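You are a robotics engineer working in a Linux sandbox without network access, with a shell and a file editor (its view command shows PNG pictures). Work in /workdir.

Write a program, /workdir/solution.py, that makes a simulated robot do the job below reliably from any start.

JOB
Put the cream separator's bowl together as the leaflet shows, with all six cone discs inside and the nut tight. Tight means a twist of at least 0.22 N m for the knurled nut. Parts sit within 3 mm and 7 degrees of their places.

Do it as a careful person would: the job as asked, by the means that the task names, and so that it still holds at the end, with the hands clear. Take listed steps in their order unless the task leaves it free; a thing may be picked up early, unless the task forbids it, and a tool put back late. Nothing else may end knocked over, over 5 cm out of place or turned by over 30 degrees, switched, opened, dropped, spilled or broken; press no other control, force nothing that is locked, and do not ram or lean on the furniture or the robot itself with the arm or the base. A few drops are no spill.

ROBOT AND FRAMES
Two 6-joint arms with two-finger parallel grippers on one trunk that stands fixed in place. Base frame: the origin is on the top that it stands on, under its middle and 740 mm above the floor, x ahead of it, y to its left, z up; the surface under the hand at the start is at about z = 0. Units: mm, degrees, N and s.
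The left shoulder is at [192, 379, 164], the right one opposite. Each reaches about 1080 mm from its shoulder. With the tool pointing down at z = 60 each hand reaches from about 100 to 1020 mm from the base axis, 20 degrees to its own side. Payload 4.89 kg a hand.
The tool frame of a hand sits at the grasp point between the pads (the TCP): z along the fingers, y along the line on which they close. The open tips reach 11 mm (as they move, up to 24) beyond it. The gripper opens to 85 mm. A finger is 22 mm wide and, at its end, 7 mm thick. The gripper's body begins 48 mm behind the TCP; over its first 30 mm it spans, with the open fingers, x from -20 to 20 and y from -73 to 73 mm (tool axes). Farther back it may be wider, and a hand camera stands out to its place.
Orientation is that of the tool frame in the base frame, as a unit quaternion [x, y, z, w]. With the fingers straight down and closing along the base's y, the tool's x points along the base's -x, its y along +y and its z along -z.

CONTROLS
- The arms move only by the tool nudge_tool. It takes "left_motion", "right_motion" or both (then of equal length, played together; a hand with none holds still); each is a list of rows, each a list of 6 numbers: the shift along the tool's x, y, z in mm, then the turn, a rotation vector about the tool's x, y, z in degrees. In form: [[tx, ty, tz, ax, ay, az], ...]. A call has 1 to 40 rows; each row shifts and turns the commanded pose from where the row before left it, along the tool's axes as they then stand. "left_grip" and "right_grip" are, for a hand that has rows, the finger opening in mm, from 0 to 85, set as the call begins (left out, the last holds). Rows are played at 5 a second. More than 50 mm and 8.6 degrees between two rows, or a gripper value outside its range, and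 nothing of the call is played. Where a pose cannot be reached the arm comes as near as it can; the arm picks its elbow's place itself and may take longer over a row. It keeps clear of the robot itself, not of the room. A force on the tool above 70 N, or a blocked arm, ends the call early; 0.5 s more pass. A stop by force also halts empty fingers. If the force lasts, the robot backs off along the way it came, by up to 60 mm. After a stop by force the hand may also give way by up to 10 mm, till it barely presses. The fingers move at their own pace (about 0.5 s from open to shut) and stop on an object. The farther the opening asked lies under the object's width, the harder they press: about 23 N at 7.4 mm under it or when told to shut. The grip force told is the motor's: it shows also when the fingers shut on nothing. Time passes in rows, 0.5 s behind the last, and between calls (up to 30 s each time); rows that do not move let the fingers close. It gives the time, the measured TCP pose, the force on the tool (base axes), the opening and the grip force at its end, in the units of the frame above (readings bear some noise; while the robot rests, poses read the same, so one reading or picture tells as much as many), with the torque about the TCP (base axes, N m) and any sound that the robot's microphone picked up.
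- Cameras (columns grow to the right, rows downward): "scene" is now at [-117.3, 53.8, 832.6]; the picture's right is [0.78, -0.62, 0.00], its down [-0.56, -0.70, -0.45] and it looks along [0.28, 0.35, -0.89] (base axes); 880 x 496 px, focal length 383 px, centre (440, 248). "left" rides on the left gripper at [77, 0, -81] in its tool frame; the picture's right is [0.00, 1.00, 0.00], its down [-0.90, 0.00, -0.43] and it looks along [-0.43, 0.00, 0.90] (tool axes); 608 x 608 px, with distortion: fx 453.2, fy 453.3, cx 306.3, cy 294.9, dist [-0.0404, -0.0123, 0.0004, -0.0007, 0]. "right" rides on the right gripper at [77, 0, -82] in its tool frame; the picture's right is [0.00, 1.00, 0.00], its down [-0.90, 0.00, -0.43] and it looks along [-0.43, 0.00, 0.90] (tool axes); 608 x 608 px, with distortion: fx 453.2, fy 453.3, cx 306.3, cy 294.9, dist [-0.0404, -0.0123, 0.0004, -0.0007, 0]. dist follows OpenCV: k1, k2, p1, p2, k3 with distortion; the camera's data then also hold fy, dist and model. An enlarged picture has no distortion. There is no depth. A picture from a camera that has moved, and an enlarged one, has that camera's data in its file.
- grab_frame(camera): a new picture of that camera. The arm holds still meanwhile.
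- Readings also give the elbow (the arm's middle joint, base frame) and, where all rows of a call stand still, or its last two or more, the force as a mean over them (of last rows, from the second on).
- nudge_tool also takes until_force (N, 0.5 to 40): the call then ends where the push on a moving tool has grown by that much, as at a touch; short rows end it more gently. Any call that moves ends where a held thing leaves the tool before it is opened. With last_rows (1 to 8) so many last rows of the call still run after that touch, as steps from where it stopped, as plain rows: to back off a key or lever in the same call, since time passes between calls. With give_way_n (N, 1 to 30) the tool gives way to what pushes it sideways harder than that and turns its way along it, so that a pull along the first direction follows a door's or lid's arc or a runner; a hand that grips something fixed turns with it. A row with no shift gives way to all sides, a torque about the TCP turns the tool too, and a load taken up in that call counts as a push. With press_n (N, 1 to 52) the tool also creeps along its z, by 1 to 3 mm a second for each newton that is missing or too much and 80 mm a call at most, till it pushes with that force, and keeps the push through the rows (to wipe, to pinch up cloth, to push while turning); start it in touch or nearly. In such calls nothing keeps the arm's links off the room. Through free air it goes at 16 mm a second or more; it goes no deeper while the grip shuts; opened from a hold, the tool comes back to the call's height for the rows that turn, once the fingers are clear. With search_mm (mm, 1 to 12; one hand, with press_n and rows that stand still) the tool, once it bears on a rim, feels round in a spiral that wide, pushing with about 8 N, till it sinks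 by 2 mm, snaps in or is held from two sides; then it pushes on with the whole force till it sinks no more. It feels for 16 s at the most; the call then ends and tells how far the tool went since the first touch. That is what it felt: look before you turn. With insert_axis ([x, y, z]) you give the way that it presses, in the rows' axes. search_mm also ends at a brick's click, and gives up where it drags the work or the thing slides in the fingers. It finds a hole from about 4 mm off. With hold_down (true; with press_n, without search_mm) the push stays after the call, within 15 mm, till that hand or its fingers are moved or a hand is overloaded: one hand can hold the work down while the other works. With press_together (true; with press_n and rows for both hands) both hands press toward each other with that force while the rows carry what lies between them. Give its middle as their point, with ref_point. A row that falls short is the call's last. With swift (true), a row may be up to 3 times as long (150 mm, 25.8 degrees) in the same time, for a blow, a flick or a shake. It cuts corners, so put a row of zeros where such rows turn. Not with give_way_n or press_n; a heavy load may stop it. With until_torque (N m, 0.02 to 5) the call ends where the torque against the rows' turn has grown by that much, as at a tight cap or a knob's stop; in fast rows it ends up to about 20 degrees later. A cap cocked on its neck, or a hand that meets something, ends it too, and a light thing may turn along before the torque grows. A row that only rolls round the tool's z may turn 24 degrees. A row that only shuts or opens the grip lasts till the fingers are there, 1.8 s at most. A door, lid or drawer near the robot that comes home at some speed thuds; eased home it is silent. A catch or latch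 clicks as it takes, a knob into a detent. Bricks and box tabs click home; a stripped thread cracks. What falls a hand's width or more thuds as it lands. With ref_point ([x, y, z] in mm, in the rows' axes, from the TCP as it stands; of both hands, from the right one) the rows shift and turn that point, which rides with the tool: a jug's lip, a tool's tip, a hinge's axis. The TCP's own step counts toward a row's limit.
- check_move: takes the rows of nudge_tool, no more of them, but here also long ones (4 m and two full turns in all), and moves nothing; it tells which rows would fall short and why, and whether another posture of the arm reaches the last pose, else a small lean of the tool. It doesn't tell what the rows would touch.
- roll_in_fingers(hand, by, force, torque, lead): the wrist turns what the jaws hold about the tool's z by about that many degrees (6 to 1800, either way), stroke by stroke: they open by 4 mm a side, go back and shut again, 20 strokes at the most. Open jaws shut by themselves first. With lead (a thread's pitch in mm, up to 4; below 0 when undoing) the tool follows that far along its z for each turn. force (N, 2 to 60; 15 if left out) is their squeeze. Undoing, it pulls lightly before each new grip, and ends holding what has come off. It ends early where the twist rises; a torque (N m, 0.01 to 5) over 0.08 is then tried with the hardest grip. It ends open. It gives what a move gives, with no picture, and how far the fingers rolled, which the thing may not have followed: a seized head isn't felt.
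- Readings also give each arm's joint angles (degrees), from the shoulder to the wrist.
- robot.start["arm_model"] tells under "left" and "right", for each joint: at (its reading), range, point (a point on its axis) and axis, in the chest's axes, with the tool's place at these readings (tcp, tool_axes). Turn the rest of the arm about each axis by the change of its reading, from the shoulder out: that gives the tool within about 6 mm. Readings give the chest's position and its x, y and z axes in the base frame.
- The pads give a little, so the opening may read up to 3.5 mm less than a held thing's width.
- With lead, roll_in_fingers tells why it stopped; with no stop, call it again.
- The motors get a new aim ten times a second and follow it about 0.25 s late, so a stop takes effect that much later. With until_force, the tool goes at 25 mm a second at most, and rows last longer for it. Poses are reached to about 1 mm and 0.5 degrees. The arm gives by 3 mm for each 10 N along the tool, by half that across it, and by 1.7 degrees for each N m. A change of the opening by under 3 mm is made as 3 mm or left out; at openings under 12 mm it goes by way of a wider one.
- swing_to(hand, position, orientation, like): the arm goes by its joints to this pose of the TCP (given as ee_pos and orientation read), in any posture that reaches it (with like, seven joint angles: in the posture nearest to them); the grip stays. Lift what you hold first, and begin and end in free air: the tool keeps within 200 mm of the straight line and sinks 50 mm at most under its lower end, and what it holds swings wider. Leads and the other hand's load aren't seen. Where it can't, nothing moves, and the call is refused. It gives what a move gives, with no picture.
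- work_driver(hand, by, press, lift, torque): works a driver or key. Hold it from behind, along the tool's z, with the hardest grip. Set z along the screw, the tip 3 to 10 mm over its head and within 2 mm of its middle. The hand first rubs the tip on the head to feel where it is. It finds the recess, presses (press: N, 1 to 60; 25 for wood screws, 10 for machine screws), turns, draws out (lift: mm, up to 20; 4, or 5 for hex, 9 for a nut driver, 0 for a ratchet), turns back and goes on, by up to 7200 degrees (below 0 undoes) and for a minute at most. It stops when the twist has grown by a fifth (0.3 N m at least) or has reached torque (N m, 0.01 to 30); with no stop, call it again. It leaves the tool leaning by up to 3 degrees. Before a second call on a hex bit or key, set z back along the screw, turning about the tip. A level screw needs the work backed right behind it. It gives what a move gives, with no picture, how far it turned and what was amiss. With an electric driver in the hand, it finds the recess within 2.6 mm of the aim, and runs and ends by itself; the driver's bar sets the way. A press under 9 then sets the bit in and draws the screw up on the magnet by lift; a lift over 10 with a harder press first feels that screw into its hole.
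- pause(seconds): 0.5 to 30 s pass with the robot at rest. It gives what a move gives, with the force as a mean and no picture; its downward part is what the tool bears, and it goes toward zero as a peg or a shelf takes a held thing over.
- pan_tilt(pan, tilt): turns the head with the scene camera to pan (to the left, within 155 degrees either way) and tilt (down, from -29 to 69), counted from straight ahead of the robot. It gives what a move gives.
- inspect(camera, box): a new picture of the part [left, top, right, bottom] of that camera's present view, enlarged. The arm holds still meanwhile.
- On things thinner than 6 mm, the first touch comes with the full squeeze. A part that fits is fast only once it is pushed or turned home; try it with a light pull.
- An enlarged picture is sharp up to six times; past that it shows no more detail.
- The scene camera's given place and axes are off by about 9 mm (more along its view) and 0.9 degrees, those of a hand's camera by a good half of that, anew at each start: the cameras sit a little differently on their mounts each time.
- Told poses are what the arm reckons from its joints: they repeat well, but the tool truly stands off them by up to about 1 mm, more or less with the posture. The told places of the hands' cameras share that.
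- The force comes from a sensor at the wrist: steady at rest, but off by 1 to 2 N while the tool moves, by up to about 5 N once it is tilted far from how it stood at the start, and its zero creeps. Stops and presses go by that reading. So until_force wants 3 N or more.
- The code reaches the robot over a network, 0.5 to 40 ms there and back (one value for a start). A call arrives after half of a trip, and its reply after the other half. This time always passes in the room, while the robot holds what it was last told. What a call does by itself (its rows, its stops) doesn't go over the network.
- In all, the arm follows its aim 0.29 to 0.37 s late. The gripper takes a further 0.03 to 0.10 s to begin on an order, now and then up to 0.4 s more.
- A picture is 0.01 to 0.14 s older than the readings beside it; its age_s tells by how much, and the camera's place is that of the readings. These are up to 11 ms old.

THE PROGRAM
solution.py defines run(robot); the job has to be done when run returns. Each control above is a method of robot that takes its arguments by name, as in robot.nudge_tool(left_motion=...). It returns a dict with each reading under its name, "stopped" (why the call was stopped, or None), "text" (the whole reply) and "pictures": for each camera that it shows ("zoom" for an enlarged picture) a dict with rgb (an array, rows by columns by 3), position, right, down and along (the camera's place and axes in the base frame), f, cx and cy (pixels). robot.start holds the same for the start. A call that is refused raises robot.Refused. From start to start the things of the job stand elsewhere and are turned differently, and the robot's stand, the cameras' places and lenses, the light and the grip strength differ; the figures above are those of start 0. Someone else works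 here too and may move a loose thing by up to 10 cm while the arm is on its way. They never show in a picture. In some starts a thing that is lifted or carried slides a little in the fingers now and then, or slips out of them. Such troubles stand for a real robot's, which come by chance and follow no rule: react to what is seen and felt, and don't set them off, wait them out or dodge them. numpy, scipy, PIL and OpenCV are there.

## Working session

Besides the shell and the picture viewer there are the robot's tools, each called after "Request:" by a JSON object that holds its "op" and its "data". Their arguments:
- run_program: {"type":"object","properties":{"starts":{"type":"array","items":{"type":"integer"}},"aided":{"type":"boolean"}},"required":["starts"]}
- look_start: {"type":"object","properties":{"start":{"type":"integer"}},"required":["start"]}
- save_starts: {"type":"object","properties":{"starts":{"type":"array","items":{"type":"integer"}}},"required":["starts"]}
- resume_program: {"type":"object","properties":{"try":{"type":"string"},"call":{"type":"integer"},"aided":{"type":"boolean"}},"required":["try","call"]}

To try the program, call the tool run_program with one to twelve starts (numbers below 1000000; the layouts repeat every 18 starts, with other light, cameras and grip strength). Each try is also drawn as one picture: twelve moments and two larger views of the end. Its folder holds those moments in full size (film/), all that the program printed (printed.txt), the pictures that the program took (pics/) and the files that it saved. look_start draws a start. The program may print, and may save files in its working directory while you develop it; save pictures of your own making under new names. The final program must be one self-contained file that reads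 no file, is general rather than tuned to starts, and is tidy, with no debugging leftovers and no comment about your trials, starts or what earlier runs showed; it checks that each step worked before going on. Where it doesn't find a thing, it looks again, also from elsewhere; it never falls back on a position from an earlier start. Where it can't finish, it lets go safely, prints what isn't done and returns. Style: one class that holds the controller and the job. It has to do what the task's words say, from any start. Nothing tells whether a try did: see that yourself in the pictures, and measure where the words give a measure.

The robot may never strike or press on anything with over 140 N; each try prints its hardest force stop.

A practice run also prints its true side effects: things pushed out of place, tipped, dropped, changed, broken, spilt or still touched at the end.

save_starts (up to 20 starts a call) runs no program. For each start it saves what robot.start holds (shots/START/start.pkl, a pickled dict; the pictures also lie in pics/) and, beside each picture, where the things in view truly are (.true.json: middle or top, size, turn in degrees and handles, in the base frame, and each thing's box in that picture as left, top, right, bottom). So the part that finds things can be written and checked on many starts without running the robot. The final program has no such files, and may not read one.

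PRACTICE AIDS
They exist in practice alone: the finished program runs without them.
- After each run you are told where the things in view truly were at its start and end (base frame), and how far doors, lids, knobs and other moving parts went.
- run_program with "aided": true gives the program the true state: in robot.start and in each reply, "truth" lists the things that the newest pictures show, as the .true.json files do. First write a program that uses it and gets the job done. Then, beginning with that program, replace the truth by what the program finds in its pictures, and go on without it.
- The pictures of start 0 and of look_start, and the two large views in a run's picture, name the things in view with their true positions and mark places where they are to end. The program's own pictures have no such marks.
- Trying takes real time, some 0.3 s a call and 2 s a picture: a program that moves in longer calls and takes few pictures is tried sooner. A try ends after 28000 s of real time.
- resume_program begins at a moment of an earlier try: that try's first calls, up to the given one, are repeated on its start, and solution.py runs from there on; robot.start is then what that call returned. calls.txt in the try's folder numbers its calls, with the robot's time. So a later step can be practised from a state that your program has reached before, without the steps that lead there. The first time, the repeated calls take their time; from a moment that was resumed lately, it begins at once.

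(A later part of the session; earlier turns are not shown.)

```bash
cd /workdir && cat build.sh && wc -l src/*.py debug.py && cat src/p4_job.py
```

```text
#!/bin/bash
# build.sh final -> solution.py is the finished program ; build.sh debug -> solution.py wraps it for aided runs
cd /workdir; cat src/p1_geo.py src/p2_vision.py src/p2b_room.py src/p3_arm.py src/p4_job.py > bowl.py
if [ "$1" = final ]; then cp bowl.py solution.py; else cat bowl.py debug.py > solution.py; fi
python3 -m py_compile solution.py
   80 src/p1_geo.py
  303 src/p2_vision.py
   68 src/p2b_room.py
  168 src/p3_arm.py
  746 src/p4_job.py
   58 debug.py
 1423 total
# ------------------------------------------------------------------------------------------------------- the job

HEAD_POSES = ((-20, 52), (60, 52), (20, 63))
TILE = np.array([266, 150])   # the part of the head's view that is enlarged at a time
SURE = 0.62                   # the score from which a match counts as a part
CARRY = 126.0                 # the height of a held part's foot over the spindle's foot
STAND_OFF = 57.0              # how far past the spindle the hand goes, so that its camera sees both spindle and load
PALM_LIMIT = 58.0             # the lowest TCP at which the palm clears the spindle
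BOSS_LIMIT = 52.0             # the lowest TCP at which the fingers that hold the ring clear the base's boss
THREAD_TOP = 102.3            # the height of the nut's foot where it meets the thread
PITCH = 2.0                   # of the spindle's thread
TIGHT = 0.28                  # N m, with room for the sensor's noise over the 0.22 that are asked
GIVE = 0.3                    # mm that the arm gives for each newton along the tool


class BowlAssembler:
    """The controller and the job. A step that goes wrong raises RuntimeError, and is then tried again."""

    def __init__(self, robot):
        self.robot = robot
        self.reading = robot.start
        self.aim = {hand: self.tool(hand) for hand in HANDS}
        self.grip = {hand: 85.0 for hand in HANDS}
        self.stations = {hand: stations_of(hand) for hand in HANDS}
        self.mounts = {}        # the calibrated pose of a hand's camera in its tool frame
        self.hand = 'right'     # the hand at work
        self.load = None        # what that hand holds, with its pose in the tool frame
        self.things = []        # what stands on the bench, the bowl included
        self.fixtures = []      # cylinders round the stands that parts wait on
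        self.sides, self.leaflet, self.head_views = [], None, []
        self.done = 0           # how many of the steps are done
        self.bowl_shape = BASE
        self.lost_at = None     # where a thing was last seen that is now looked for
        self.nut_foot = None    # the nut's height, once it is on the thread

    # ----- readings and moves

    def call(self, control, **arguments):
        try:
            reply = getattr(self.robot, control)(**arguments)
        except self.robot.Refused as refusal:
            raise RuntimeError(f'{control} was refused: {refusal}') from refusal
        self.reading = {**self.reading, **reply}
        return reply

    def tool(self, hand):
        pose = frame(self.reading[f'{hand}_ee_pos'])
        pose[:3, :3] = Rotation.from_quat(self.reading[f'{hand}_orientation']).as_matrix()
        return pose

    def joints(self, hand):
        return np.delete(self.reading[f'{hand}_joint angles'], 2)

    def opening(self, hand):
        return self.reading[f'{hand}_gripper_width']

    def nudge(self, hand, poses, twist=8.0, **options):
        """Takes the tool through the poses, and gives the reason if it was stopped on the way."""
        rows = [row for leg in zip([self.aim[hand], *poses], poses) for row in rows_between(*leg, twist)]
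        stopped = None
        while rows and not stopped:
            motion = {f'{hand}_motion': rows[:40], f'{hand}_grip': self.grip[hand]}
            stopped, rows = self.call('nudge_tool', **motion, **options)['stopped'], rows[40:]
        self.aim[hand] = self.tool(hand) if stopped else poses[-1]
        if 'press_n' in options:
            pressed = self.tool(hand)[2, 3] - GIVE * self.reading[f'{hand}_force'][2]
            self.aim[hand] = raised(self.aim[hand], pressed - self.aim[hand][2, 3])
        if self.load and hand == self.hand and self.opening(hand) < self.load.part.width / 2:
            name, self.lost_at, self.load = self.load.part.name, self.tool(hand), None
            raise RuntimeError(f'the {name} slipped out of the fingers')
        return stopped

    def move(self, hand, *poses):
        """Goes through free air by the poses and comes to rest at the last. What it misses by corrects the aim."""
        goal = poses[-1]
        for _ in range(3):
            stopped = self.nudge(hand, [*poses, goal])
            if stopped:
                raise RuntimeError(f'the {hand} hand was {stopped}')
            miss = inverse(goal) @ self.tool(hand)
            if np.linalg.norm(miss[:3, 3]) < 1.5 and np.linalg.norm(turn_of(miss)) < 1.5:
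                self.aim[hand] = goal @ frame(0.3 * miss[:3, 3], 0.3 * turn_of(miss))
                return
            self.aim[hand], poses = self.tool(hand), ()
            if np.linalg.norm(miss[:3, 3]) > 15:
                break
        raise RuntimeError(f'the {hand} hand fell short')

    def lower(self, hand, pose):
        """Goes gently to a pose or till the tool meets something, and gives how far above the pose it ended."""
        self.nudge(hand, [pose], until_force=5)
        return self.tool(hand)[2, 3] - pose[2, 3]

    def set_fingers(self, hand, opening):
        self.grip[hand] = float(opening)
        self.nudge(hand, [self.aim[hand]] * 2)

    # ----- the room as the arms meet it

    def on_hand(self, hand):
        carrying = self.load and hand == self.hand
        return hand_spheres(self.opening(hand), spheres_round(self.load.part, self.load.pose) if carrying else ())

    def spheres(self, *hands):
        """Centres and radii of the spheres round these arms as they stand."""
        arms = [arm_spheres(hand, self.joints(hand), self.on_hand(hand)) for hand in hands]
        return np.vstack([centres[0] for centres, _ in arms]), np.concatenate([radii for _, radii in arms])

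    def cylinders(self):
        standing = [cylinder for thing in self.things for cylinder in cylinders_round(thing.part, thing.pose)]
        return np.array(standing + self.fixtures).reshape(-1, 4)

    def gaps(self, hand, joints, on_hand, target=None):
        """For each posture and sphere of an arm, the room that is left; the other arm is taken to make way.
        At a target the margin round the parts is small, and the fingers may touch what stands there."""
        centres, radii = arm_spheres(hand, joints, on_hand)
        cylinders = self.cylinders()
        parts = np.minimum(gap_to_cylinders(centres, cylinders), centres[..., 2]) - 20
        if target is not None:
            fingers = centres[:, FINGERS_FROM:]
            others = cylinders[(np.linalg.norm(cylinders[:, :2] - target[:2, 3], axis=1) > 12)
                               & (cylinders[:, 3] > target[2, 3] + 1)]
            parts[:, FOREARM_FROM:] += 16
            parts[:, FINGERS_FROM:] = gap_to_cylinders(fingers, others) - 2
        column = gap_to_cylinders(centres, COLUMN[hand]) - 25
        column[:, :WRIST_FROM - 4] = 1e3
        body = np.minimum(gap_to_spheres(centres, MAST[:, :3], MAST[:, 3]),
                          gap_to_cylinders(centres, MAST_FOOT + COLUMN[OTHER[hand]])) - 6
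        walls = [gap_to_wall(centres, side) for side in self.sides if side.wall]
        leaflet = gap_to_leaflet(centres, self.leaflet) - 32
        return np.min([parts, column, body, leaflet, gap_to_itself(centres, radii), *walls], axis=0) - radii

    def rate(self, hand, options, on_hand, target=None):
        """How good each list of tool poses is for a hand: roomy and near, or -inf where one isn't clear."""
        joints = np.array([[joints_for(hand, tool) for tool in tools] for tools in options])
        valid = within_limits(joints).all(axis=1)
        room = np.full(len(options), -1.0)
        if valid.any():
            room[valid] = self.gaps(hand, joints[valid].reshape(-1, 6), on_hand, target).reshape(valid.sum(), -1).min(1)
        way = np.linalg.norm((joints[:, 0] - self.joints(hand)) * JOINT_LEVER, axis=1)
        return np.where(room > 0, np.minimum(room, 25) - way / 60, -np.inf)

    def on_bench(self, points, margin):
        return np.all([points @ side.normal < side.offset - margin for side in self.sides], axis=0)

    def clear_stations(self, hand):
        stations = self.stations[hand]
        places = linkage(hand, stations).tool[:, :3, 3]
        stations = stations[self.on_bench(places, 110) | (places[:, 2] > 450)]
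        return stations[self.gaps(hand, stations, self.on_hand(hand)).min(axis=1) > 0]

    # ----- planning

    def plan(self, hand, goal, shun_other):
        """Postures that lead an arm to the goal, or None. Where an end is cramped, it only may not get more so."""
        on_hand, other = self.on_hand(hand), self.spheres(OTHER[hand])

        def room(joints):
            gaps = self.gaps(hand, joints, on_hand)
            centres, radii = arm_spheres(hand, joints, on_hand)
            return np.minimum(gaps, gap_to_spheres(centres, *other) - radii - 15) if shun_other else gaps

        def clear(first, second):
            return (room(postures_between(nodes[first], nodes[second])) >= least).all()

        nodes = np.array([self.joints(hand), goal])
        least = room(nodes).min(axis=0).clip(None, 0) - 2
        if clear(0, 1):
            return nodes
        stations = self.clear_stations(hand)
        stations[:, 5] = np.interp(np.random.default_rng(0).uniform(-0.5, 1.5, len(stations)), (0, 1), nodes[:, 5])
        stations[::4, 5] = np.random.default_rng(1).uniform(-160, 160, len(stations[::4]))
        lifted = [joints_for(hand, raised(tool, rise)) for tool in linkage(hand, nodes).tool for rise in (40, 90, 160)]
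        stations = np.vstack([stations, lifted])
        stations = stations[within_limits(stations)]
        nodes = np.vstack([nodes, stations[(room(stations) >= least).all(axis=1)]])
        costs = cdist(nodes * JOINT_LEVER, nodes * JOINT_LEVER) ** 1.5
        checked = set()
        for _ in range(1200):
            before = dijkstra(costs, indices=1, return_predecessors=True)[1]
            path = [0]
            while path[-1] not in (1, -9999):
                path.append(before[path[-1]])
            if path[-1] != 1:
                return None
            for leg in sorted(set(zip(path, path[1:])) - checked):
                checked.add(leg)
                if not clear(*leg):
                    costs[leg] = costs[leg[::-1]] = 0
            if all(costs[leg] for leg in zip(path, path[1:])):
                corners = [0]
                while corners[-1] != 1:
                    corners.append(next(node for node in path[::-1] if clear(corners[-1], node)))
                return nodes[corners]
        return None

    def follow(self, hand, corners, ending=()):
        """Takes an arm along planned postures; the poses of an ending stand in for the last of them."""
        poses = []
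        for start, end in zip(corners, corners[1:]):
            if linkage(hand, postures_between(start, end)).reach.min() > 90:
                tools = linkage(hand, postures_between(start, end, 40.0)).tool
                poses += [*tools[1:], tools[-1]]
                continue
            if poses:
                self.move(hand, *poses)
            self.swing(hand, postures_between(start, end, 110.0)[1:])
            poses = [self.aim[hand]]
        self.move(hand, *poses[:-2], *(ending or poses[-1:]))

    def swing(self, hand, postures):
        """Goes joint by joint, which rows cannot do where the wrist passes over the arm's own column."""
        arm = linkage(hand, postures)
        for joints, tool in zip(postures[abs(arm.reach) > 40], arm.tool[abs(arm.reach) > 40]):
            reply = self.call('swing_to', hand=hand, position=tool[:3, 3].tolist(), like=np.insert(joints, 2, 0).tolist(),
                              orientation=Rotation.from_matrix(tool[:3, :3]).as_quat().tolist())
            self.aim[hand] = self.tool(hand)
            if reply['stopped']:
                raise RuntimeError(f'the {hand} arm was stopped: {reply["stopped"]}')

    def make_way(self, hand, postures):
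        """Parks the other arm clear of these postures of the hand's arm, and tells whether it is clear."""
        other = OTHER[hand]
        centres, radii = arm_spheres(hand, postures, self.on_hand(hand))
        swept = centres.reshape(-1, 3), np.tile(radii, len(postures))

        def room(joints):
            own_centres, own_radii = arm_spheres(other, joints, self.on_hand(other))
            return (gap_to_spheres(own_centres, *swept) - own_radii).min(axis=1)

        if room(self.joints(other))[0] > 25:
            return True
        if self.bowl is None and not self.load:
            return False
        stations = self.clear_stations(other)
        places, rooms = linkage(other, stations).tool[:, :3, 3], room(stations)
        at_home = (SIDE[other] * places[:, 1] < -220) & (rooms > 25)
        off_the_work = cdist(places, [thing.pose[:3, 3] for thing in self.things]).min(axis=1).clip(None, 550)
        way = np.linalg.norm((stations - self.joints(other)) * JOINT_LEVER, axis=1)
        order = np.argsort(way / 20 - rooms.clip(None, 160) - off_the_work / 3)
        for index in order[at_home[order]][:4]:
            path = self.plan(other, stations[index], shun_other=True)
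            if path is not None:
                self.follow(other, path)
                return True
        return False

    def travel(self, hand, tool, onward=(), then=()):
        """Takes a hand to a pose round all that is in the way, and then straight through some more. The other arm
        also leaves room for the onward poses."""
        goals = np.array([joints_for(hand, pose) for pose in (tool, *onward)])
        if not np.isfinite(goals).all():
            raise RuntimeError(f'the {hand} hand cannot reach there')
        path = self.plan(hand, goals[0], shun_other=False)
        if path is not None:
            swept = [postures_between(start, end, 50.0) for start, end in zip(path, path[1:])]
            if not self.make_way(hand, np.vstack([*swept, goals])):
                path = self.plan(hand, goals[0], shun_other=True) if self.make_way(hand, goals) else None
        if path is None:
            raise RuntimeError(f'no clear way for the {hand} hand')
        self.follow(hand, path, [tool, tool, *then] if then else [tool])

    # ----- looking

    def look(self, hand):
        picture = self.call('inspect', camera=hand, box=[0, 0, 608, 608])['pictures']['zoom']
        tool = self.tool(hand)
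        return make_view(picture, tool @ self.mounts.get(hand, CAMERA_MOUNT), tool, self.opening(hand))

    def turn_head(self, pan, tilt):
        if not np.allclose(self.reading['head pan, tilt'], (pan, tilt), atol=1):
< truncated lines 285-474 >
...y a grip, onto the spindle: to look, above it and lowered."""
        above = raised(site, CARRY) @ grip
        lowered = raised(above, max(foot - CARRY, (BOSS_LIMIT if part is RING else PALM_LIMIT) - above[2, 3]))
        return [frame(STAND_OFF * unit(-above[:3, 0] * [1, 1, 0])) @ above, above, lowered]

    def serves(self, hand, site, share):
        """Whether a hand could put a disc on a bowl at this site from that share of all sides."""
        options = [self.way_onto(DISC, grip_on(DISC, yaw, 0), site, 0) for yaw in range(0, 360, 20)]
        return np.isfinite(self.rate(hand, options, hand_spheres(76), site)).mean() >= share

    def hand_for(self, things, hands):
        """Of these hands and things, the pair that suits best, or None."""
        pairs = [(self.best_grip(hand, thing)[0] + 25 * (hand == self.hand) + 25 * (hand in self.mounts), hand, thing)
                 for hand in hands for thing in things]
        pairs = [pair for pair in pairs if np.isfinite(pair[0])]
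        return max(pairs, key=lambda pair: pair[0])[1:] if pairs else None

    def take(self, hand, thing):
        """Picks a thing up."""
        part, self.hand = thing.part, hand
        self.grip[hand] = part.width + 14.0
        if hand not in self.mounts:
            self.calibrate(hand)
        above, halfway, grasp = self.way_to_take(hand, thing)
        for _ in range(3):
            self.travel(hand, above, [halfway, grasp])
            self.locate(self.look(hand), thing)
            above, halfway, grasp = self.way_to_take(hand, thing)
            if apart(self.tool(hand), above) < 40:
                break
        self.travel(hand, above, [halfway, grasp], then=[halfway])
        short = self.lower(hand, grasp)
        if short > 4.5:
            raise RuntimeError(f'the fingers met something {short:.0f} mm above their hold on the {part.name}')
        self.set_fingers(hand, 0)
        if abs(self.opening(hand) - part.width) > 4:
            raise RuntimeError(f'the fingers shut on {self.opening(hand):.0f} mm, not on the {part.name}')
        self.load = Record(part=part, pose=inverse(self.tool(hand)) @ thing.pose)
        self.forget(thing)
        self.move(hand, *[raised(self.aim[hand], rise) for rise in (5, 12, 22, 40, above[2, 3] - grasp[2, 3])])

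    def let_go(self, hand):
        """Opens the fingers just clear of the load and draws the hand up; gives the load's pose as it was left."""
        load, self.load = self.load, None
        pose = self.tool(hand) @ load.pose
        self.set_fingers(hand, load.part.width + (6 if load.part is RING else 12))
        self.draw_up(hand)
        return pose

    def draw_up(self, hand):
        self.move(hand, raised(self.aim[hand], max(190 - self.aim[hand][2, 3], 0)))

    def free_sites(self, part, near):
        """Places on the bare bench with room for a part and the fingers, the nearest first."""
        places = grid(np.arange(0, 600, 20), np.arange(-400, 600, 20), [0])
        room = np.minimum(gap_to_cylinders(places, self.cylinders()), gap_to_leaflet(places, self.leaflet) - 30)
        places = places[self.on_bench(places, 110) & (room > part.radius + 30)]
        return [upright(place) for place in places[np.argsort(np.linalg.norm(places - near[:3, 3], axis=1))]]

    def put_down(self, hand, sites):
        """Stands the load on the first of the sites that the hand can get to."""
        part, grip = self.load.part, inverse(self.load.pose)
        for site in sites:
            lowered = [site @ upright((0, 0, 0), yaw) @ grip for yaw in range(0, 360, 20)]
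            options = [[raised(tool, 100), raised(tool, 50), tool] for tool in lowered]
            ratings = self.rate(hand, options, self.on_hand(hand), site)
            if np.isfinite(ratings.max()):
                above, _, tool = options[ratings.argmax()]
                self.travel(hand, above, [tool])
                if self.lower(hand, raised(tool, -4)) > 10:
                    raise RuntimeError(f'the {part.name} met something on its way down')
                pose = self.let_go(hand)
                self.things.append(Record(part=part, pose=upright((*pose[:2, 3], 0), yaw_of(pose)), score=2.0))
                return
        raise RuntimeError(f'there is no room to put the {part.name} down')

    def bring_bowl_within_reach(self):
        """Moves the bowl if some part can only be taken by a hand that cannot get it onto the spindle."""
        bowl = self.bowl
        serving = [hand for hand in HANDS if self.serves(hand, bowl.pose, 0.3)]
        loose = [thing for thing in self.things if thing is not bowl]
        if all(self.hand_for([thing], serving) or not self.hand_for([thing], HANDS) for thing in loose):
            return
        choice = self.hand_for([bowl], HANDS)
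        if choice is None:
            raise RuntimeError('the base stands where neither hand can take it')
        self.take(*choice)
        self.put_down(self.hand, (site for site in self.free_sites(BASE, bowl.pose)
                                  if all(self.serves(hand, site, 0.65) for hand in HANDS)))

    # ----- the spindle

    def way_to_seat(self, hand, foot):
        """The best way to put the load on the spindle, with a disc's hexagon on the carrier's."""
        part, grip, bowl = self.load.part, inverse(self.load.pose), self.bowl.pose
        yaws = range(0, 360, 60 if part is DISC else 15)
        options = [self.way_onto(part, grip, bowl @ upright((0, 0, 0), yaw), foot) for yaw in yaws]
        ratings = self.rate(hand, options, hand_spheres(part.width + 12), bowl)
        if part is NUT:
            ratings -= [abs(wrap(yaw_of(way[-1]) + 180 - self.stroke(hand)[0])) / 4 for way in options]
        if not np.isfinite(ratings.max()):
            raise RuntimeError(f'the {hand} hand cannot get the {part.name} onto the spindle')
        return options[ratings.argmax()]

    def measure_load(self, view):
        part, tool = self.load.part, view.tool
        for spread in ((3, 3, 3, 7, 7), (9, 9, 9, 22, 22)):
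            pose, support = fit(view, part, tool @ self.load.pose, spread, pivot=inverse(self.load.pose)[:3, 3])
            if support > 0.55:
                self.load.pose = inverse(tool) @ pose
                return
        raise RuntimeError(f'the {part.name} cannot be made out in the fingers')

    def measure_bowl(self, view):
        bowl = self.bowl
        others = [(self.load.part, view.tool @ self.load.pose)]
        pose = fit(view, bowl.part, bowl.pose, (25, 25, 0, 0, 0), others)[0]
        pose, support = fit(view, guide_of(bowl.part, self.load.part), pose, (1, 1, 0, 0, 0), others)
        if support < 0.4 or likeness(view, bowl.part, pose, others) < 0.5:
            self.forget(bowl)
            self.lost_at = bowl.pose
            raise RuntimeError('the bowl is no longer where it was seen')
        bowl.pose, bowl.score = pose, 2.0

    def thread_on(self, hand, foot):
        """Lowers the load over the spindle, down to its seat or as far as the fingers can go with it."""
        part = self.load.part
        goal = (THREAD_TOP if part is NUT else foot) - 2
        for _ in range(3):
            way = self.way_to_seat(hand, goal)
            self.travel(hand, way[0], way[1:])
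            view = self.look(hand)
            self.measure_load(view)
            self.measure_bowl(view)
            look, above, lowered = self.way_to_seat(hand, goal)
            if apart(look, way[0]) < 12:
                break
        self.travel(hand, above, [lowered])
        short = self.lower(hand, lowered)
        if short > 4.5:
            raise RuntimeError(f'the {part.name} stuck {short:.0f} mm above its place')

    def check_seat(self, hand, part, foot):
        """Looks whether a part lies in its seat; one that doesn't is a loose thing again."""
        view, bowl = self.look(hand), self.bowl
        others = [(bowl.part, bowl.pose)]
        pose = fit(view, part, raised(bowl.pose, foot), (2, 2, 12, 6, 6), others, pivot=part.height / 2 * UP)[0]
        offset = pose[:3, 3] - raised(bowl.pose, foot)[:3, 3]
        if likeness(view, part, pose, others) < 0.5 or np.abs(offset).max() > 2.5 or lean_of(pose) > 5:
            raise RuntimeError(f'the {part.name} does not lie in its seat')

    # ----- the nut

    def stroke(self, hand):
        """The tool's yaws from which and to which it has the most room to turn on the nut."""
        level = self.bowl.pose[:3, 3] + 117 * UP
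        link = linkage(hand, joints_for(hand, pointing_down(level, 0))).link[0]
        yaws = np.degrees(np.arctan2(link[1], link[0])) + np.arange(150, -151, -10)
        options = [[pointing_down(level, yaw)] for yaw in yaws]
        clear = np.isfinite(self.rate(hand, options, hand_spheres(46), self.bowl.pose))
        ends = np.flatnonzero(np.diff(np.r_[0, clear, 0])).reshape(-1, 2)
        if not len(ends) or np.ptp(ends, axis=1).max() < 7:
            raise RuntimeError(f'the {hand} hand has no room to turn the nut')
        first, beyond = ends[np.ptp(ends, axis=1).argmax()]
        return yaws[first], yaws[beyond - 1]

    def roll(self, hand, degrees, lead=0.0, **options):
        """Rolls the tool about its own axis, clockwise from above; gives the angle it went and why it stopped."""
        start, angles = self.joints(hand)[5], np.linspace(0, degrees, 2 + int(abs(degrees) / (15 if lead else 22)))
        poses = [self.aim[hand] @ frame(lead * angle / 360 * UP, angle * UP) for angle in angles[1:]]
        stopped = self.nudge(hand, poses, 23.0, **options)
        return SIDE[hand] * (self.joints(hand)[5] - start), stopped

    def twist(self, hand):
        return self.reading[f'{hand}_wrist_torque'][2]

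    def regrip_nut(self, hand, yaw, height):
        """Takes the nut anew, with the tool at this yaw and the fingertips at this height.
        Gives what the sensor read of twist while the fingers were open."""
        self.set_fingers(hand, NUT.width + 12)
        place = self.bowl.pose[:3, 3] + (height + tip_reach(NUT.width)) * UP
        present = yaw_of(self.aim[hand]) + 180
        self.nudge(hand, [pointing_down(place, present)])
        self.roll(hand, 20 - (yaw - present + 20) % 360)
        self.move(hand, pointing_down(place, yaw))
        zero = self.twist(hand)
        self.set_fingers(hand, 0)
        if abs(self.opening(hand) - NUT.width) > 4:
            raise RuntimeError('the fingers missed the nut')
        return zero

    def start_nut(self, hand):
        """Turns the nut, which rests on the spindle, into the thread and tries it with a light pull."""
        swing = (yaw_of(self.aim[hand]) + 190 - self.stroke(hand)[1]) % 360 - 10
        axis = upright(self.bowl.pose[:3, 3])
        poses = [axis @ upright((0, 0, 0), -angle) @ inverse(axis) @ self.aim[hand]
                 for angle in np.linspace(0, swing, 2 + int(swing / 7.9))]
        if not self.make_way(hand, np.array([joints_for(hand, pose) for pose in poses[::3]])):
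            raise RuntimeError('the other arm is in the way')
        self.nudge(hand, poses, press_n=5)
        turned = self.tool(hand)
        self.nudge(hand, [raised(turned, rise) for rise in (0.5, 1.0, 1.5, 2.0, 2.0, 2.0)])
        if self.reading[f'{hand}_force'][2] > -3.5 and self.tool(hand)[2, 3] > turned[2, 3] + 1.2:
            raise RuntimeError('the nut did not take the thread')
        self.load, self.nut_foot = None, THREAD_TOP - PITCH * swing / 360

    def run_nut_down(self, hand, seat):
        first, last = self.stroke(hand)
        for _ in range(int(3200 / (first - last))):
            self.regrip_nut(hand, first, self.nut_foot + 4)
            angle, stopped = self.roll(hand, first - last, PITCH, until_torque=0.12)
            self.nut_foot = max(seat, self.nut_foot - PITCH * angle / 360)
            if stopped and self.nut_foot < seat + 2:
                self.nut_foot = seat
                return
        raise RuntimeError('the nut did not run down to the hood')

    def tighten_nut(self, hand):
        """Twists the nut while pressing the bowl to the bench, so that it doesn't turn along too soon. A reading
        counts if the fingers, which creep down the nut, are still clear of the hood; two such have to be tight."""
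        first, tight = self.stroke(hand)[0], 0
        for press in (16, 16, 18, 18, 20, 20, 22):
            zero = self.regrip_nut(hand, first, self.nut_foot + 7.5)
            self.nudge(hand, [self.aim[hand] @ frame(turn=angle * UP) for angle in (0, 0, 0, 3, 6, 9, 12)], press_n=press)
            clear = self.tool(hand)[2, 3] - tip_reach(NUT.width) > self.nut_foot + 0.8
            tight += clear and self.twist(hand) - zero > TIGHT
            if tight == 2:
                self.set_fingers(hand, NUT.width + 12)
                self.draw_up(hand)
                return
        raise RuntimeError('the nut did not come tight')

    # ----- the job

    def fetch(self, part):
        """Sees to it that the working hand holds such a part."""
        self.search()
        if self.load and self.load.part is not part:
            self.put_down(self.hand, self.free_sites(self.load.part, self.tool(self.hand)))
        if not self.load:
            self.bring_bowl_within_reach()
            choice = self.hand_for(self.all_of(part), [hand for hand in HANDS if self.serves(hand, self.bowl.pose, 0.3)])
            if choice is None:
                raise RuntimeError(f'neither hand can get at the {part.name}')
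            self.take(*choice)

    def do_step(self, part, foot):
        if self.nut_foot is None:
            self.fetch(part)
            self.thread_on(self.hand, foot)
            (self.start_nut if part is NUT else self.let_go)(self.hand)
        if part is NUT:
            self.run_nut_down(self.hand, foot)
            self.tighten_nut(self.hand)
        self.check_seat(self.hand, part, foot)
        self.done += 1
        self.bowl.part = self.bowl_shape = bowl_after(self.done)

    def back_off(self):
        """After trouble, draws the working hand up; if it holds nothing, with its fingers loose."""
        try:
            if not self.load and self.grip[self.hand] == 0:
                self.set_fingers(self.hand, min(self.opening(self.hand) + 12, 85))
            self.draw_up(self.hand)
        except RuntimeError as trouble:
            print(f'While backing off: {trouble}.')

    def run(self):
        self.survey()
        troubles = 0
        while self.done < len(STEPS) and troubles < 6:
            try:
                self.do_step(*STEPS[self.done])
                troubles = 0
            except RuntimeError as trouble:
                print(f'Step {self.done + 1}: {trouble}.')
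                troubles += 1
                self.back_off()
        if self.done == len(STEPS):
            print('The bowl is together and the nut is tight.')
            return
        print('Not done:', ', '.join(part.name for part, _ in STEPS[self.done:]))


def run(robot):
    BowlAssembler(robot).run()
```

```bash
cd /workdir && cat src/p1_geo.py src/p2_vision.py
```

```text
"""Puts a cream separator's bowl together with two arms: ring, carrier, six discs, top disc, hood and nut.

The parts are found by fitting their edges to the pictures. Each one is measured again in the fingers, set on the
spindle under a force guard and checked in its seat. Moves are planned round the room with a model of both arms.
Units are mm, degrees and N; poses are 4x4 matrices in the base frame.
"""
from types import SimpleNamespace as Record

import cv2
import numpy as np
from scipy.optimize import least_squares
from scipy.sparse.csgraph import dijkstra
from scipy.spatial.distance import cdist
from scipy.spatial.transform import Rotation

# ------------------------------------------------------------------------------------------------------ geometry

UP = np.array([0.0, 0.0, 1.0])


def frame(position=(0, 0, 0), turn=(0, 0, 0)):
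    """A pose from a position and a rotation vector."""
    pose = np.eye(4)
    pose[:3, :3] = Rotation.from_rotvec(turn, degrees=True).as_matrix()
    pose[:3, 3] = position
    return pose


def upright(position, yaw=0.0):
    return frame(position, (0, 0, yaw))


def raised(pose, height):
    return frame(height * UP) @ pose


def apply(pose, points):
    return points @ pose[:3, :3].T + pose[:3, 3]


def inverse(pose):
    return np.linalg.inv(pose)


def turn_of(pose):
    return Rotation.from_matrix(pose[:3, :3]).as_rotvec(degrees=True)


def yaw_of(pose):
    return np.degrees(np.arctan2(pose[1, 0], pose[0, 0]))


def lean_of(pose):
    return np.degrees(np.arccos(np.clip(pose[2, 2], -1, 1)))


def apart(first, second):
    """The level distance between two poses."""
    return np.linalg.norm(first[:2, 3] - second[:2, 3])


def heading(degrees):
    """Level unit vectors for these azimuths."""
    angle = np.radians(degrees)
    return np.stack([np.cos(angle), np.sin(angle), 0 * angle], axis=-1)


def unit(vectors):
    return vectors / (np.linalg.norm(vectors, axis=-1, keepdims=True) + 1e-12)


def wrap(angle, period=360.0):
    return (angle + period / 2) % period - period / 2


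def grid(*axes):
    """Every combination of the values along the axes, one to a row."""
    return np.stack(np.meshgrid(*axes, indexing='ij'), axis=-1).reshape(-1, len(axes)).astype(float)


# ----------------------------------------------------------------------------------------------------- the parts

CELL = 0.25   # grain of the parts' cross sections


def turned_part(name, colour, section, rims, face, limbs=(), hexagons=(), **handling):
    """A part with its cross section (radius, height), of whose corners the rims show as circles and the limbs as
    outlines up to the next corner. Hexagons are (apothem, height); face is a circle that shows the colour."""
    solid = np.zeros((int(110 / CELL), int(45 / CELL)), np.uint8)
    cv2.fillPoly(solid, [np.round(np.array(section) / CELL).astype(np.int32)], 1)
    radius, height = np.max(section, axis=0)
    bulk = [(np.nonzero(solid[int(low / CELL):])[1].max() * CELL, low + height / 4) for low in height * np.arange(4) / 4]
    return Record(name=name, colour=colour, face=face, hexagons=hexagons, radius=radius, height=height, bulk=bulk,
                  rims=[section[i] for i in rims], limbs=[(section[i], section[i + 1]) for i in limbs],
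                  solid=cv2.erode(solid, np.ones((3, 3), np.uint8)), **handling)


# Handling: the part's point `hold` is taken by the pads' point `pad` (across the finger, back from its tip), where it
# is `width` thick, with the tool at one of the `tilts`. `rests` are the heights at which it may wait on the bench.
BASE = turned_part(
    'base', 'steel', [(0, 0), (43, 0), (43, 13.8), (33.5, 14), (33.5, 19), (31.3, 24), (5.8, 24), (5.8, 101.5),
                      (5, 103), (0, 103)], rims=[2, 3, 5, 8], limbs=[6], face=(20, 24),
    hold=(0, 0, 94), pad=(0, 9), width=12, tilts=(0, -15, -25), rests=(0,))
RING = turned_part(
    'sealing ring', 'red', [(34.1, 0), (42, 0), (42, 4.4), (41.4, 5), (34.1, 5)], rims=[0, 2, 4], face=(38, 5),
    hold=(0, 38, 2.0), pad=(-7.5, 3.0), width=8, tilts=(34,), rests=(14, 0))
CARRIER = turned_part(
    'disc carrier', 'brass', [(6.5, 0), (29, 0), (29, 1.4), (14.8, 17), (9.4, 17), (9.4, 45), (7.8, 49), (6.5, 49)],
    rims=[2, 3, 7], limbs=[2], hexagons=[(7.8, 49), (9.5, 17)], face=(22, 9.2),
    hold=(0, 0, 34.5), pad=(0, 12), width=19, tilts=(0, -15), rests=(0,))
DISC = turned_part(
    'cone disc', 'steel', [(28, 0), (31, 0), (31, 2), (16, 19.1), (9.9, 19.1), (9.9, 16), (15, 16)],
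    rims=[2, 3], limbs=[2], hexagons=[(9.9, 19.1)], face=(23.5, 10.6),
    hold=(0, 0, 1), pad=(0, 4), width=62, tilts=(0,), rests=(27, 12, 0))
TOP_DISC = turned_part(
    'top disc', 'blue', [(28, 0), (31, 0), (31, 2), (16, 19.2), (15, 19.2), (15, 32.5), (14.5, 33), (11.7, 33),
                         (11.7, 16)], rims=[2, 5, 7], limbs=[2, 4], face=(23.5, 10.6),
    hold=(0, 0, 27), pad=(0, 6), width=30, tilts=(0, -15), rests=(0,))
HOOD = turned_part(
    'hood', 'steel', [(35, 0), (42, 0), (42, 3.1), (37.8, 3.1), (37.8, 36), (20.4, 56), (20.4, 71), (19.5, 72),
                      (6.7, 72), (6.7, 67), (18, 56), (35, 35)], rims=[2, 4, 5, 6, 8], limbs=[3, 4, 5], face=(13, 72),
    hold=(0, 0, 64.5), pad=(0, 7.5), width=41, tilts=(0, -15), rests=(0,))
NUT = turned_part(
    'nut', 'brass', [(6.3, 0), (17, 0.5), (17.3, 13.5), (16.4, 15), (6.3, 15)], rims=[1, 3, 4], face=(11, 15),
    hold=(0, 0, 9), pad=(0, 6), width=34, tilts=(0,), rests=(0,))
PARTS = (BASE, RING, CARRIER, DISC, TOP_DISC, HOOD, NUT)

# The leaflet's steps: each part with the height of its foot in the finished bowl.
STEPS = [(RING, 14.0), (CARRIER, 24.0), *((DISC, 26.0 + 3.8 * index) for index in range(6)), (TOP_DISC, 49.0),
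         (HOOD, 19.0), (NUT, 91.0)]
LEAFLET = Record(half_width=210.0, half_depth=97.0, height=265.0)


def tip_reach(opening):
    """How far the fingertips stand out beyond the TCP at this opening."""
    return np.sqrt(57.0 ** 2 - (opening / 2 - 5) ** 2) - 32


def bowl_after(count):
    """The base with the parts of the first steps on it, as one part."""
    bowl = Record(**vars(BASE))
    for part, foot in STEPS[:count]:
        bowl.rims = bowl.rims + [(r, z + foot) for r, z in part.rims]
        bowl.limbs = bowl.limbs + [((r0, z0 + foot), (r1, z1 + foot)) for (r0, z0), (r1, z1) in part.limbs]
        bowl.bulk = bowl.bulk + [(r, top + foot) for r, top in part.bulk]
        bowl.solid = bowl.solid | np.roll(part.solid, round(foot / CELL), axis=0)
        if part is RING or part is HOOD:
            bowl.colour, bowl.face = part.colour, (part.face[0], part.face[1] + foot)
    return bowl


def guide_of(bowl, part):
    """The bowl with only the edges of what guides a part on: the carrier's hexagon for a disc, else the spindle."""
    if part is DISC:
        return Record(**{**vars(bowl), 'rims': [(6.5, 73)], 'limbs': [], 'hexagons': [(7.8, 73), (9.5, 69)]})
    return Record(**{**vars(bowl), 'rims': BASE.rims[-1:], 'limbs': BASE.limbs})


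def cylinders_round(part, pose):
    """Standing cylinders (x, y, radius, top) that enclose a part."""
    return [(*pose[:2, 3], radius, pose[2, 3] + top) for radius, top in part.bulk]


def spheres_round(part, pose):
    """Spheres (x, y, z, radius) round the foot of a part."""
    centres = apply(pose, (part.radius - 6) * heading(np.arange(0, 360, 45)) + 8 * UP)
    return np.c_[centres, np.full(8, 12.0)]


def gap_to_leaflet(points, pose):
    across, depth, height = np.moveaxis(abs(apply(inverse(pose), points)), -1, 0)
    slope = np.arctan2(LEAFLET.half_depth, LEAFLET.height)
    face = (depth - LEAFLET.half_depth) * np.cos(slope) + height * np.sin(slope)
    return np.max([across - LEAFLET.half_width, face, height - LEAFLET.height], axis=0)


# -------------------------------------------------------------------------------------------------------- vision

def make_view(picture, pose=None, tool=None, opening=None):
    """A picture with its camera's pose and, for a hand's camera, with that hand's pose and opening."""
    if pose is None:
        pose = np.eye(4)
        pose[:3] = np.c_[picture['right'], picture['down'], picture['along'], picture['position']]
    image = picture['rgb'].astype(np.float32)
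    image *= 90 / max(np.median(image), 40)
    return Record(image=image, smooth=cv2.GaussianBlur(image, (0, 0), 0.8), size=np.array(image.shape[1::-1]),
                  pose=pose, f=picture['f'], centre=np.array([picture['cx'], picture['cy']]) - 0.5,
                  tool=tool, opening=opening, fields={})


def project(view, points):
    local = (points - view.pose[:3, 3]) @ view.pose[:3, :3]
    return local[..., :2] / np.maximum(local[..., 2:], 1e-3) * view.f + view.centre


def pixels_per_mm(view, point):
    return view.f / max((point - view.pose[:3, 3]) @ view.pose[:3, 2], 1.0)


def in_picture(view, points, border=4):
    pixels = project(view, points)
    return np.all((pixels > border) & (pixels < view.size - 1 - border), axis=-1)


def pick(view, layer, points):
    """The values of a picture-sized layer where the points show."""
    pixels = np.rint(project(view, points).clip(0, view.size - 1)).astype(int)
    return layer[pixels[..., 1], pixels[..., 0]]


def behind_spheres(eye, points, centres, radii):
    """Which points the spheres hide from the eye."""
    along = unit(points - eye) @ (centres - eye).T
    crossed = ((centres - eye) ** 2).sum(axis=1) - along ** 2 < radii ** 2
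    return (crossed & (along > 0) & (along < np.linalg.norm(points - eye, axis=1)[:, None])).any(axis=1)


def in_sight(view, points, solids):
    """Which points the camera sees past the solids (pairs of part and pose) and past its own fingers."""
    eye = view.pose[:3, 3]
    seen = in_picture(view, points)
    rays = points[:, None] + unit(eye - points)[:, None] * np.arange(1.0, 130, 0.8)[:, None]
    for part, pose in solids:
        local = apply(inverse(pose), rays)
        column = (np.hypot(local[..., 0], local[..., 1]) / CELL + 0.5).astype(int)
        row = np.floor(local[..., 2] / CELL + 0.5).astype(int)
        rows, columns = part.solid.shape
        seen &= ~((row > 0) & part.solid[row.clip(0, rows - 1), column.clip(0, columns - 1)]).any(axis=1)
    if view.tool is not None:
        depths = np.minimum(np.arange(60.0, 150, 2), np.linalg.norm(points - eye, axis=1)[:, None])
        x, y, z = np.moveaxis(apply(inverse(view.tool), eye + unit(points - eye)[:, None] * depths[..., None]), -1, 0)
        out, back = abs(y) - view.opening / 2, tip_reach(view.opening) - z
        seen &= ~((abs(x) < 13) & (back > -2) & (out > -1) & (out < 10 + 0.6 * back)).any(axis=1)
    return seen


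def outline(part, eye, spacing):
    """Points and tangents along a part's edges as seen from the eye, all in the part's own frame."""
    points, tangents = [], []
    for radius, height in part.rims:
        angles = np.linspace(0, 360, int(12 + 22 * np.sqrt(radius) / spacing), endpoint=False)
        points.append(radius * heading(angles) + height * UP)
        tangents.append(heading(angles + 90))
    for apothem, height in part.hexagons:
        angles, along = grid(np.arange(0, 360, 60), np.linspace(-0.45, 0.45, 2 + int(8 / spacing))).T
        points.append(apothem * (heading(angles) + along[:, None] * heading(angles + 90)) + height * UP)
        tangents.append(heading(angles + 90))
    for (r0, z0), (r1, z1) in part.limbs:
        cosine = (r0 + (r1 - r0) / (z1 - z0) * (eye[2] - z0)) / (np.hypot(*eye[:2]) + 1e-9)
        if abs(cosine) < 0.9:
            for side in heading(np.degrees(np.arctan2(eye[1], eye[0]) + np.arccos(cosine) * np.array([-1, 1]))):
                low, high = r0 * side + z0 * UP, r1 * side + z1 * UP
                shares = np.linspace(0.15, 0.85, 2 + int((z1 - z0) / spacing / 3))[:, None]
                points.append(low + shares * (high - low))
                tangents.append(0 * shares + unit(high - low))
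    return np.vstack(points), np.vstack(tangents)


def edges_in_sight(view, part, pose, others=(), spacing=1.5):
    """The visible edge points of a part, in its own frame, with their normals in the picture."""
    points, tangents = outline(part, apply(inverse(pose), view.pose[:3, 3]), spacing)
    seen = in_sight(view, apply(pose, points), [(part, pose), *others])
    points, tangents = points[seen], tangents[seen]
    along = unit(project(view, apply(pose, points + 0.1 * tangents)) - project(view, apply(pose, points)))
    return points, along[:, ::-1] * [1, -1]


def edge_field(view, blur):
    """Per pixel, the direction of the colour edge as a doubled angle, of length near 1 where it is distinct."""
    blur = max(1, round(blur))
    if blur not in view.fields:
        image = cv2.GaussianBlur(view.image, (0, 0), max(0.6, blur / 3))
        gx, gy = cv2.Scharr(image, -1, 1, 0) / 32, cv2.Scharr(image, -1, 0, 1) / 32
        xx, yy, xy = (cv2.GaussianBlur(g.sum(axis=2), (0, 0), blur) for g in (gx * gx, gy * gy, gx * gy))
        view.fields[blur] = (xx - yy + 2j * xy) / (xx + yy + 6.0 / blur)
    return view.fields[blur]


def match(view, part, typical, poses, tolerance, others=()):
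    """How well a part's edges, chosen for a typical pose, lie on edges of the picture at each of the poses."""
    points, normals = edges_in_sight(view, part, typical, others, spacing=max(1.5, 2 * tolerance))
    field = edge_field(view, tolerance * pixels_per_mm(view, typical[:3, 3]))
    found = pick(view, field, points @ poses[:, :3, :3].transpose(0, 2, 1) + poses[:, None, :3, 3])
    return (found * (normals[:, 0] - 1j * normals[:, 1]) ** 2).real.sum(axis=1) / max(len(points), 1)


def nearest_edges(view, pixels, normals, reach):
    """For each pixel, the offset along its normal to the likeliest edge, and that edge's contrast."""
    offsets = np.arange(-np.ceil(reach) - 2, np.ceil(reach) + 2.1, 0.5)
    samples = (pixels[:, None] + normals[:, None] * offsets[:, None]).astype(np.float32)
    profile = cv2.remap(view.smooth, samples, None, cv2.INTER_LINEAR, borderMode=cv2.BORDER_REPLICATE)
    slope = np.linalg.norm(profile[:, 4:] - profile[:, :-4], axis=2) / 2
    before, here, after = slope[:, :-2], slope[:, 1:-1], slope[:, 2:]
    peaks = np.where((here >= before) & (here > after), here, 0)
    best = (np.sqrt(peaks.clip(0, 25)) * np.exp(-0.7 * (offsets[3:-3] / reach) ** 2)).argmax(axis=1)
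    before, here, after, contrast = (values[np.arange(len(best)), best] for values in (before, here, after, peaks))
    shift = 0.25 * (before - after) / np.minimum(before - 2 * here + after, -1e-6)
    return offsets[3:-3][best] + shift.clip(-0.5, 0.5), contrast


def refine(view, part, pose, free, others=(), reaches=(2.0, 1.2, 0.7, 0.45, 0.45)):
    """Fits the free ones of a part's three shifts and three turns to the edges; gives its pose and the share met."""
    ways = np.eye(6)[list(free)]
    nudges = [frame(0.01 * way[:3], 0.01 * way[3:]) for way in ways]
    for reach in reaches:
        if reach >= min(1.0, reaches[0]):
            points, normals = edges_in_sight(view, part, pose, others)
        if len(points) < 25:
            return pose, 0.0
        scale = pixels_per_mm(view, pose[:3, 3])
        pixels = project(view, apply(pose, points))
        offsets, contrast = nearest_edges(view, pixels, normals, max(1.5, reach * scale))
        slopes = np.stack([((project(view, apply(pose @ nudge, points)) - pixels) * normals).sum(axis=1) / 0.01
                           for nudge in nudges], axis=1)
        step = np.zeros(len(ways))
        for _ in range(4):
            weights = contrast / (contrast + 4) / (1 + ((offsets - slopes @ step) / max(0.6, 0.4 * reach * scale)) ** 2)
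            step = np.linalg.solve(slopes.T * weights @ slopes + 0.02 * scale ** 2 * np.eye(len(ways)),
                                   slopes.T * weights @ offsets)
        pose = pose @ frame(step @ ways[:, :3], step @ ways[:, 3:])
    met = (abs(offsets - slopes @ step) < max(0.7, 0.25 * scale)) & (contrast > 2.0)
    return pose, float(met.mean())


def fit(view, part, guess, spread, others=(), pivot=(0, 0, 0)):
    """The part's best pose within spread (three shifts, two turns about the pivot) of a guess, and its support."""
    free = list(np.flatnonzero(spread))
    draws = np.random.default_rng(0).uniform(-1, 1, (3000, 5)) * spread
    draws[0] = 0
    changes = np.tile(np.eye(4), (len(draws), 1, 1))
    changes[:, :3, :3] = Rotation.from_rotvec(np.c_[draws[:, 3:], np.zeros(len(draws))], degrees=True).as_matrix()
    changes[:, :3, 3] = draws[:, :3] + pivot - changes[:, :3, :3] @ np.array(pivot, float)
    poses = guess @ changes
    scores = match(view, part, guess, poses, 1.2, others)
    fits = [refine(view, part, pose, free, others) for pose in (guess, *poses[np.argsort(-scores)[:2]])]
    pose, support = max(fits, key=lambda result: result[1])
    if part.hexagons:
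        spun = [pose @ upright((0, 0, 0), yaw) for yaw in range(-30, 30, 3)]
        pose = max(spun, key=lambda trial: match(view, part, trial, trial[None], 0.3, others)[0])
        pose, support = refine(view, part, pose, free + [5], others, reaches=(0.8, 0.5, 0.4, 0.4))
    return pose, support


def colour_of(view, part, pose):
    """The name of the colour that a part's face would have at this pose."""
    points = apply(pose, part.face[0] * heading(np.arange(0, 360, 15)) + part.face[1] * UP)
    seen = points[in_sight(view, points, [(part, pose)])]
    red, green, blue = np.median(pick(view, view.smooth, seen), axis=0) if len(seen) else np.zeros(3)
    if blue > 1.35 * red:
        return 'blue'
    if red > 1.9 * green:
        return 'red'
    return 'brass' if red > 1.6 * blue else 'steel'


def likeness(view, part, pose, others=()):
    return match(view, part, pose, pose[None], 0.6, others)[0]


def detect(view, parts):
    """The parts that may stand upright in a picture, best first, as records of part, pose and score."""
    eye, found = view.pose[:3, 3], []
    for part in parts:
        extent = np.vstack([part.radius * heading(np.arange(0, 360, 45)), part.height * UP])
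        for height in part.rests:
            reach = (eye[2] - height) / max(-view.pose[2, 2], 0.3)
            step = max(2.0, 3.0 * view.f / reach)
            columns, rows = np.arange(0, view.size[0], step), np.arange(0, view.size[1], step)
            rays = np.c_[(grid(columns, rows) - view.centre) / view.f, np.ones(len(columns) * len(rows))]
            rays = rays @ view.pose[:3, :3].T
            poses = np.tile(np.eye(4), (len(rays), 1, 1))
            poses[:, :3, 3] = eye + rays * (height - eye[2]) / np.minimum(rays[:, 2:], -0.3)
            typical = poses[len(columns) // 2 * len(rows) + len(rows) // 2]
            scores = match(view, part, typical, poses, 2.0).reshape(len(columns), len(rows))
            peaks = np.flatnonzero((scores == cv2.dilate(scores, np.ones((11, 11)))) & (scores > 0.35))
            for pose in poses[peaks[np.argsort(-scores.flat[peaks])[:10]]]:
                if in_picture(view, apply(pose, extent)).all() and colour_of(view, part, pose) == part.colour:
                    pose = refine(view, part, pose, (0, 1), reaches=(3.0, 2.0, 1.0, 0.7))[0]
                    doubt = 0.0 if height == part.rests[0] else 0.06
                    found.append(Record(part=part, pose=pose, score=likeness(view, part, pose) - doubt))
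    return sorted(found, key=lambda thing: -thing.score)
```

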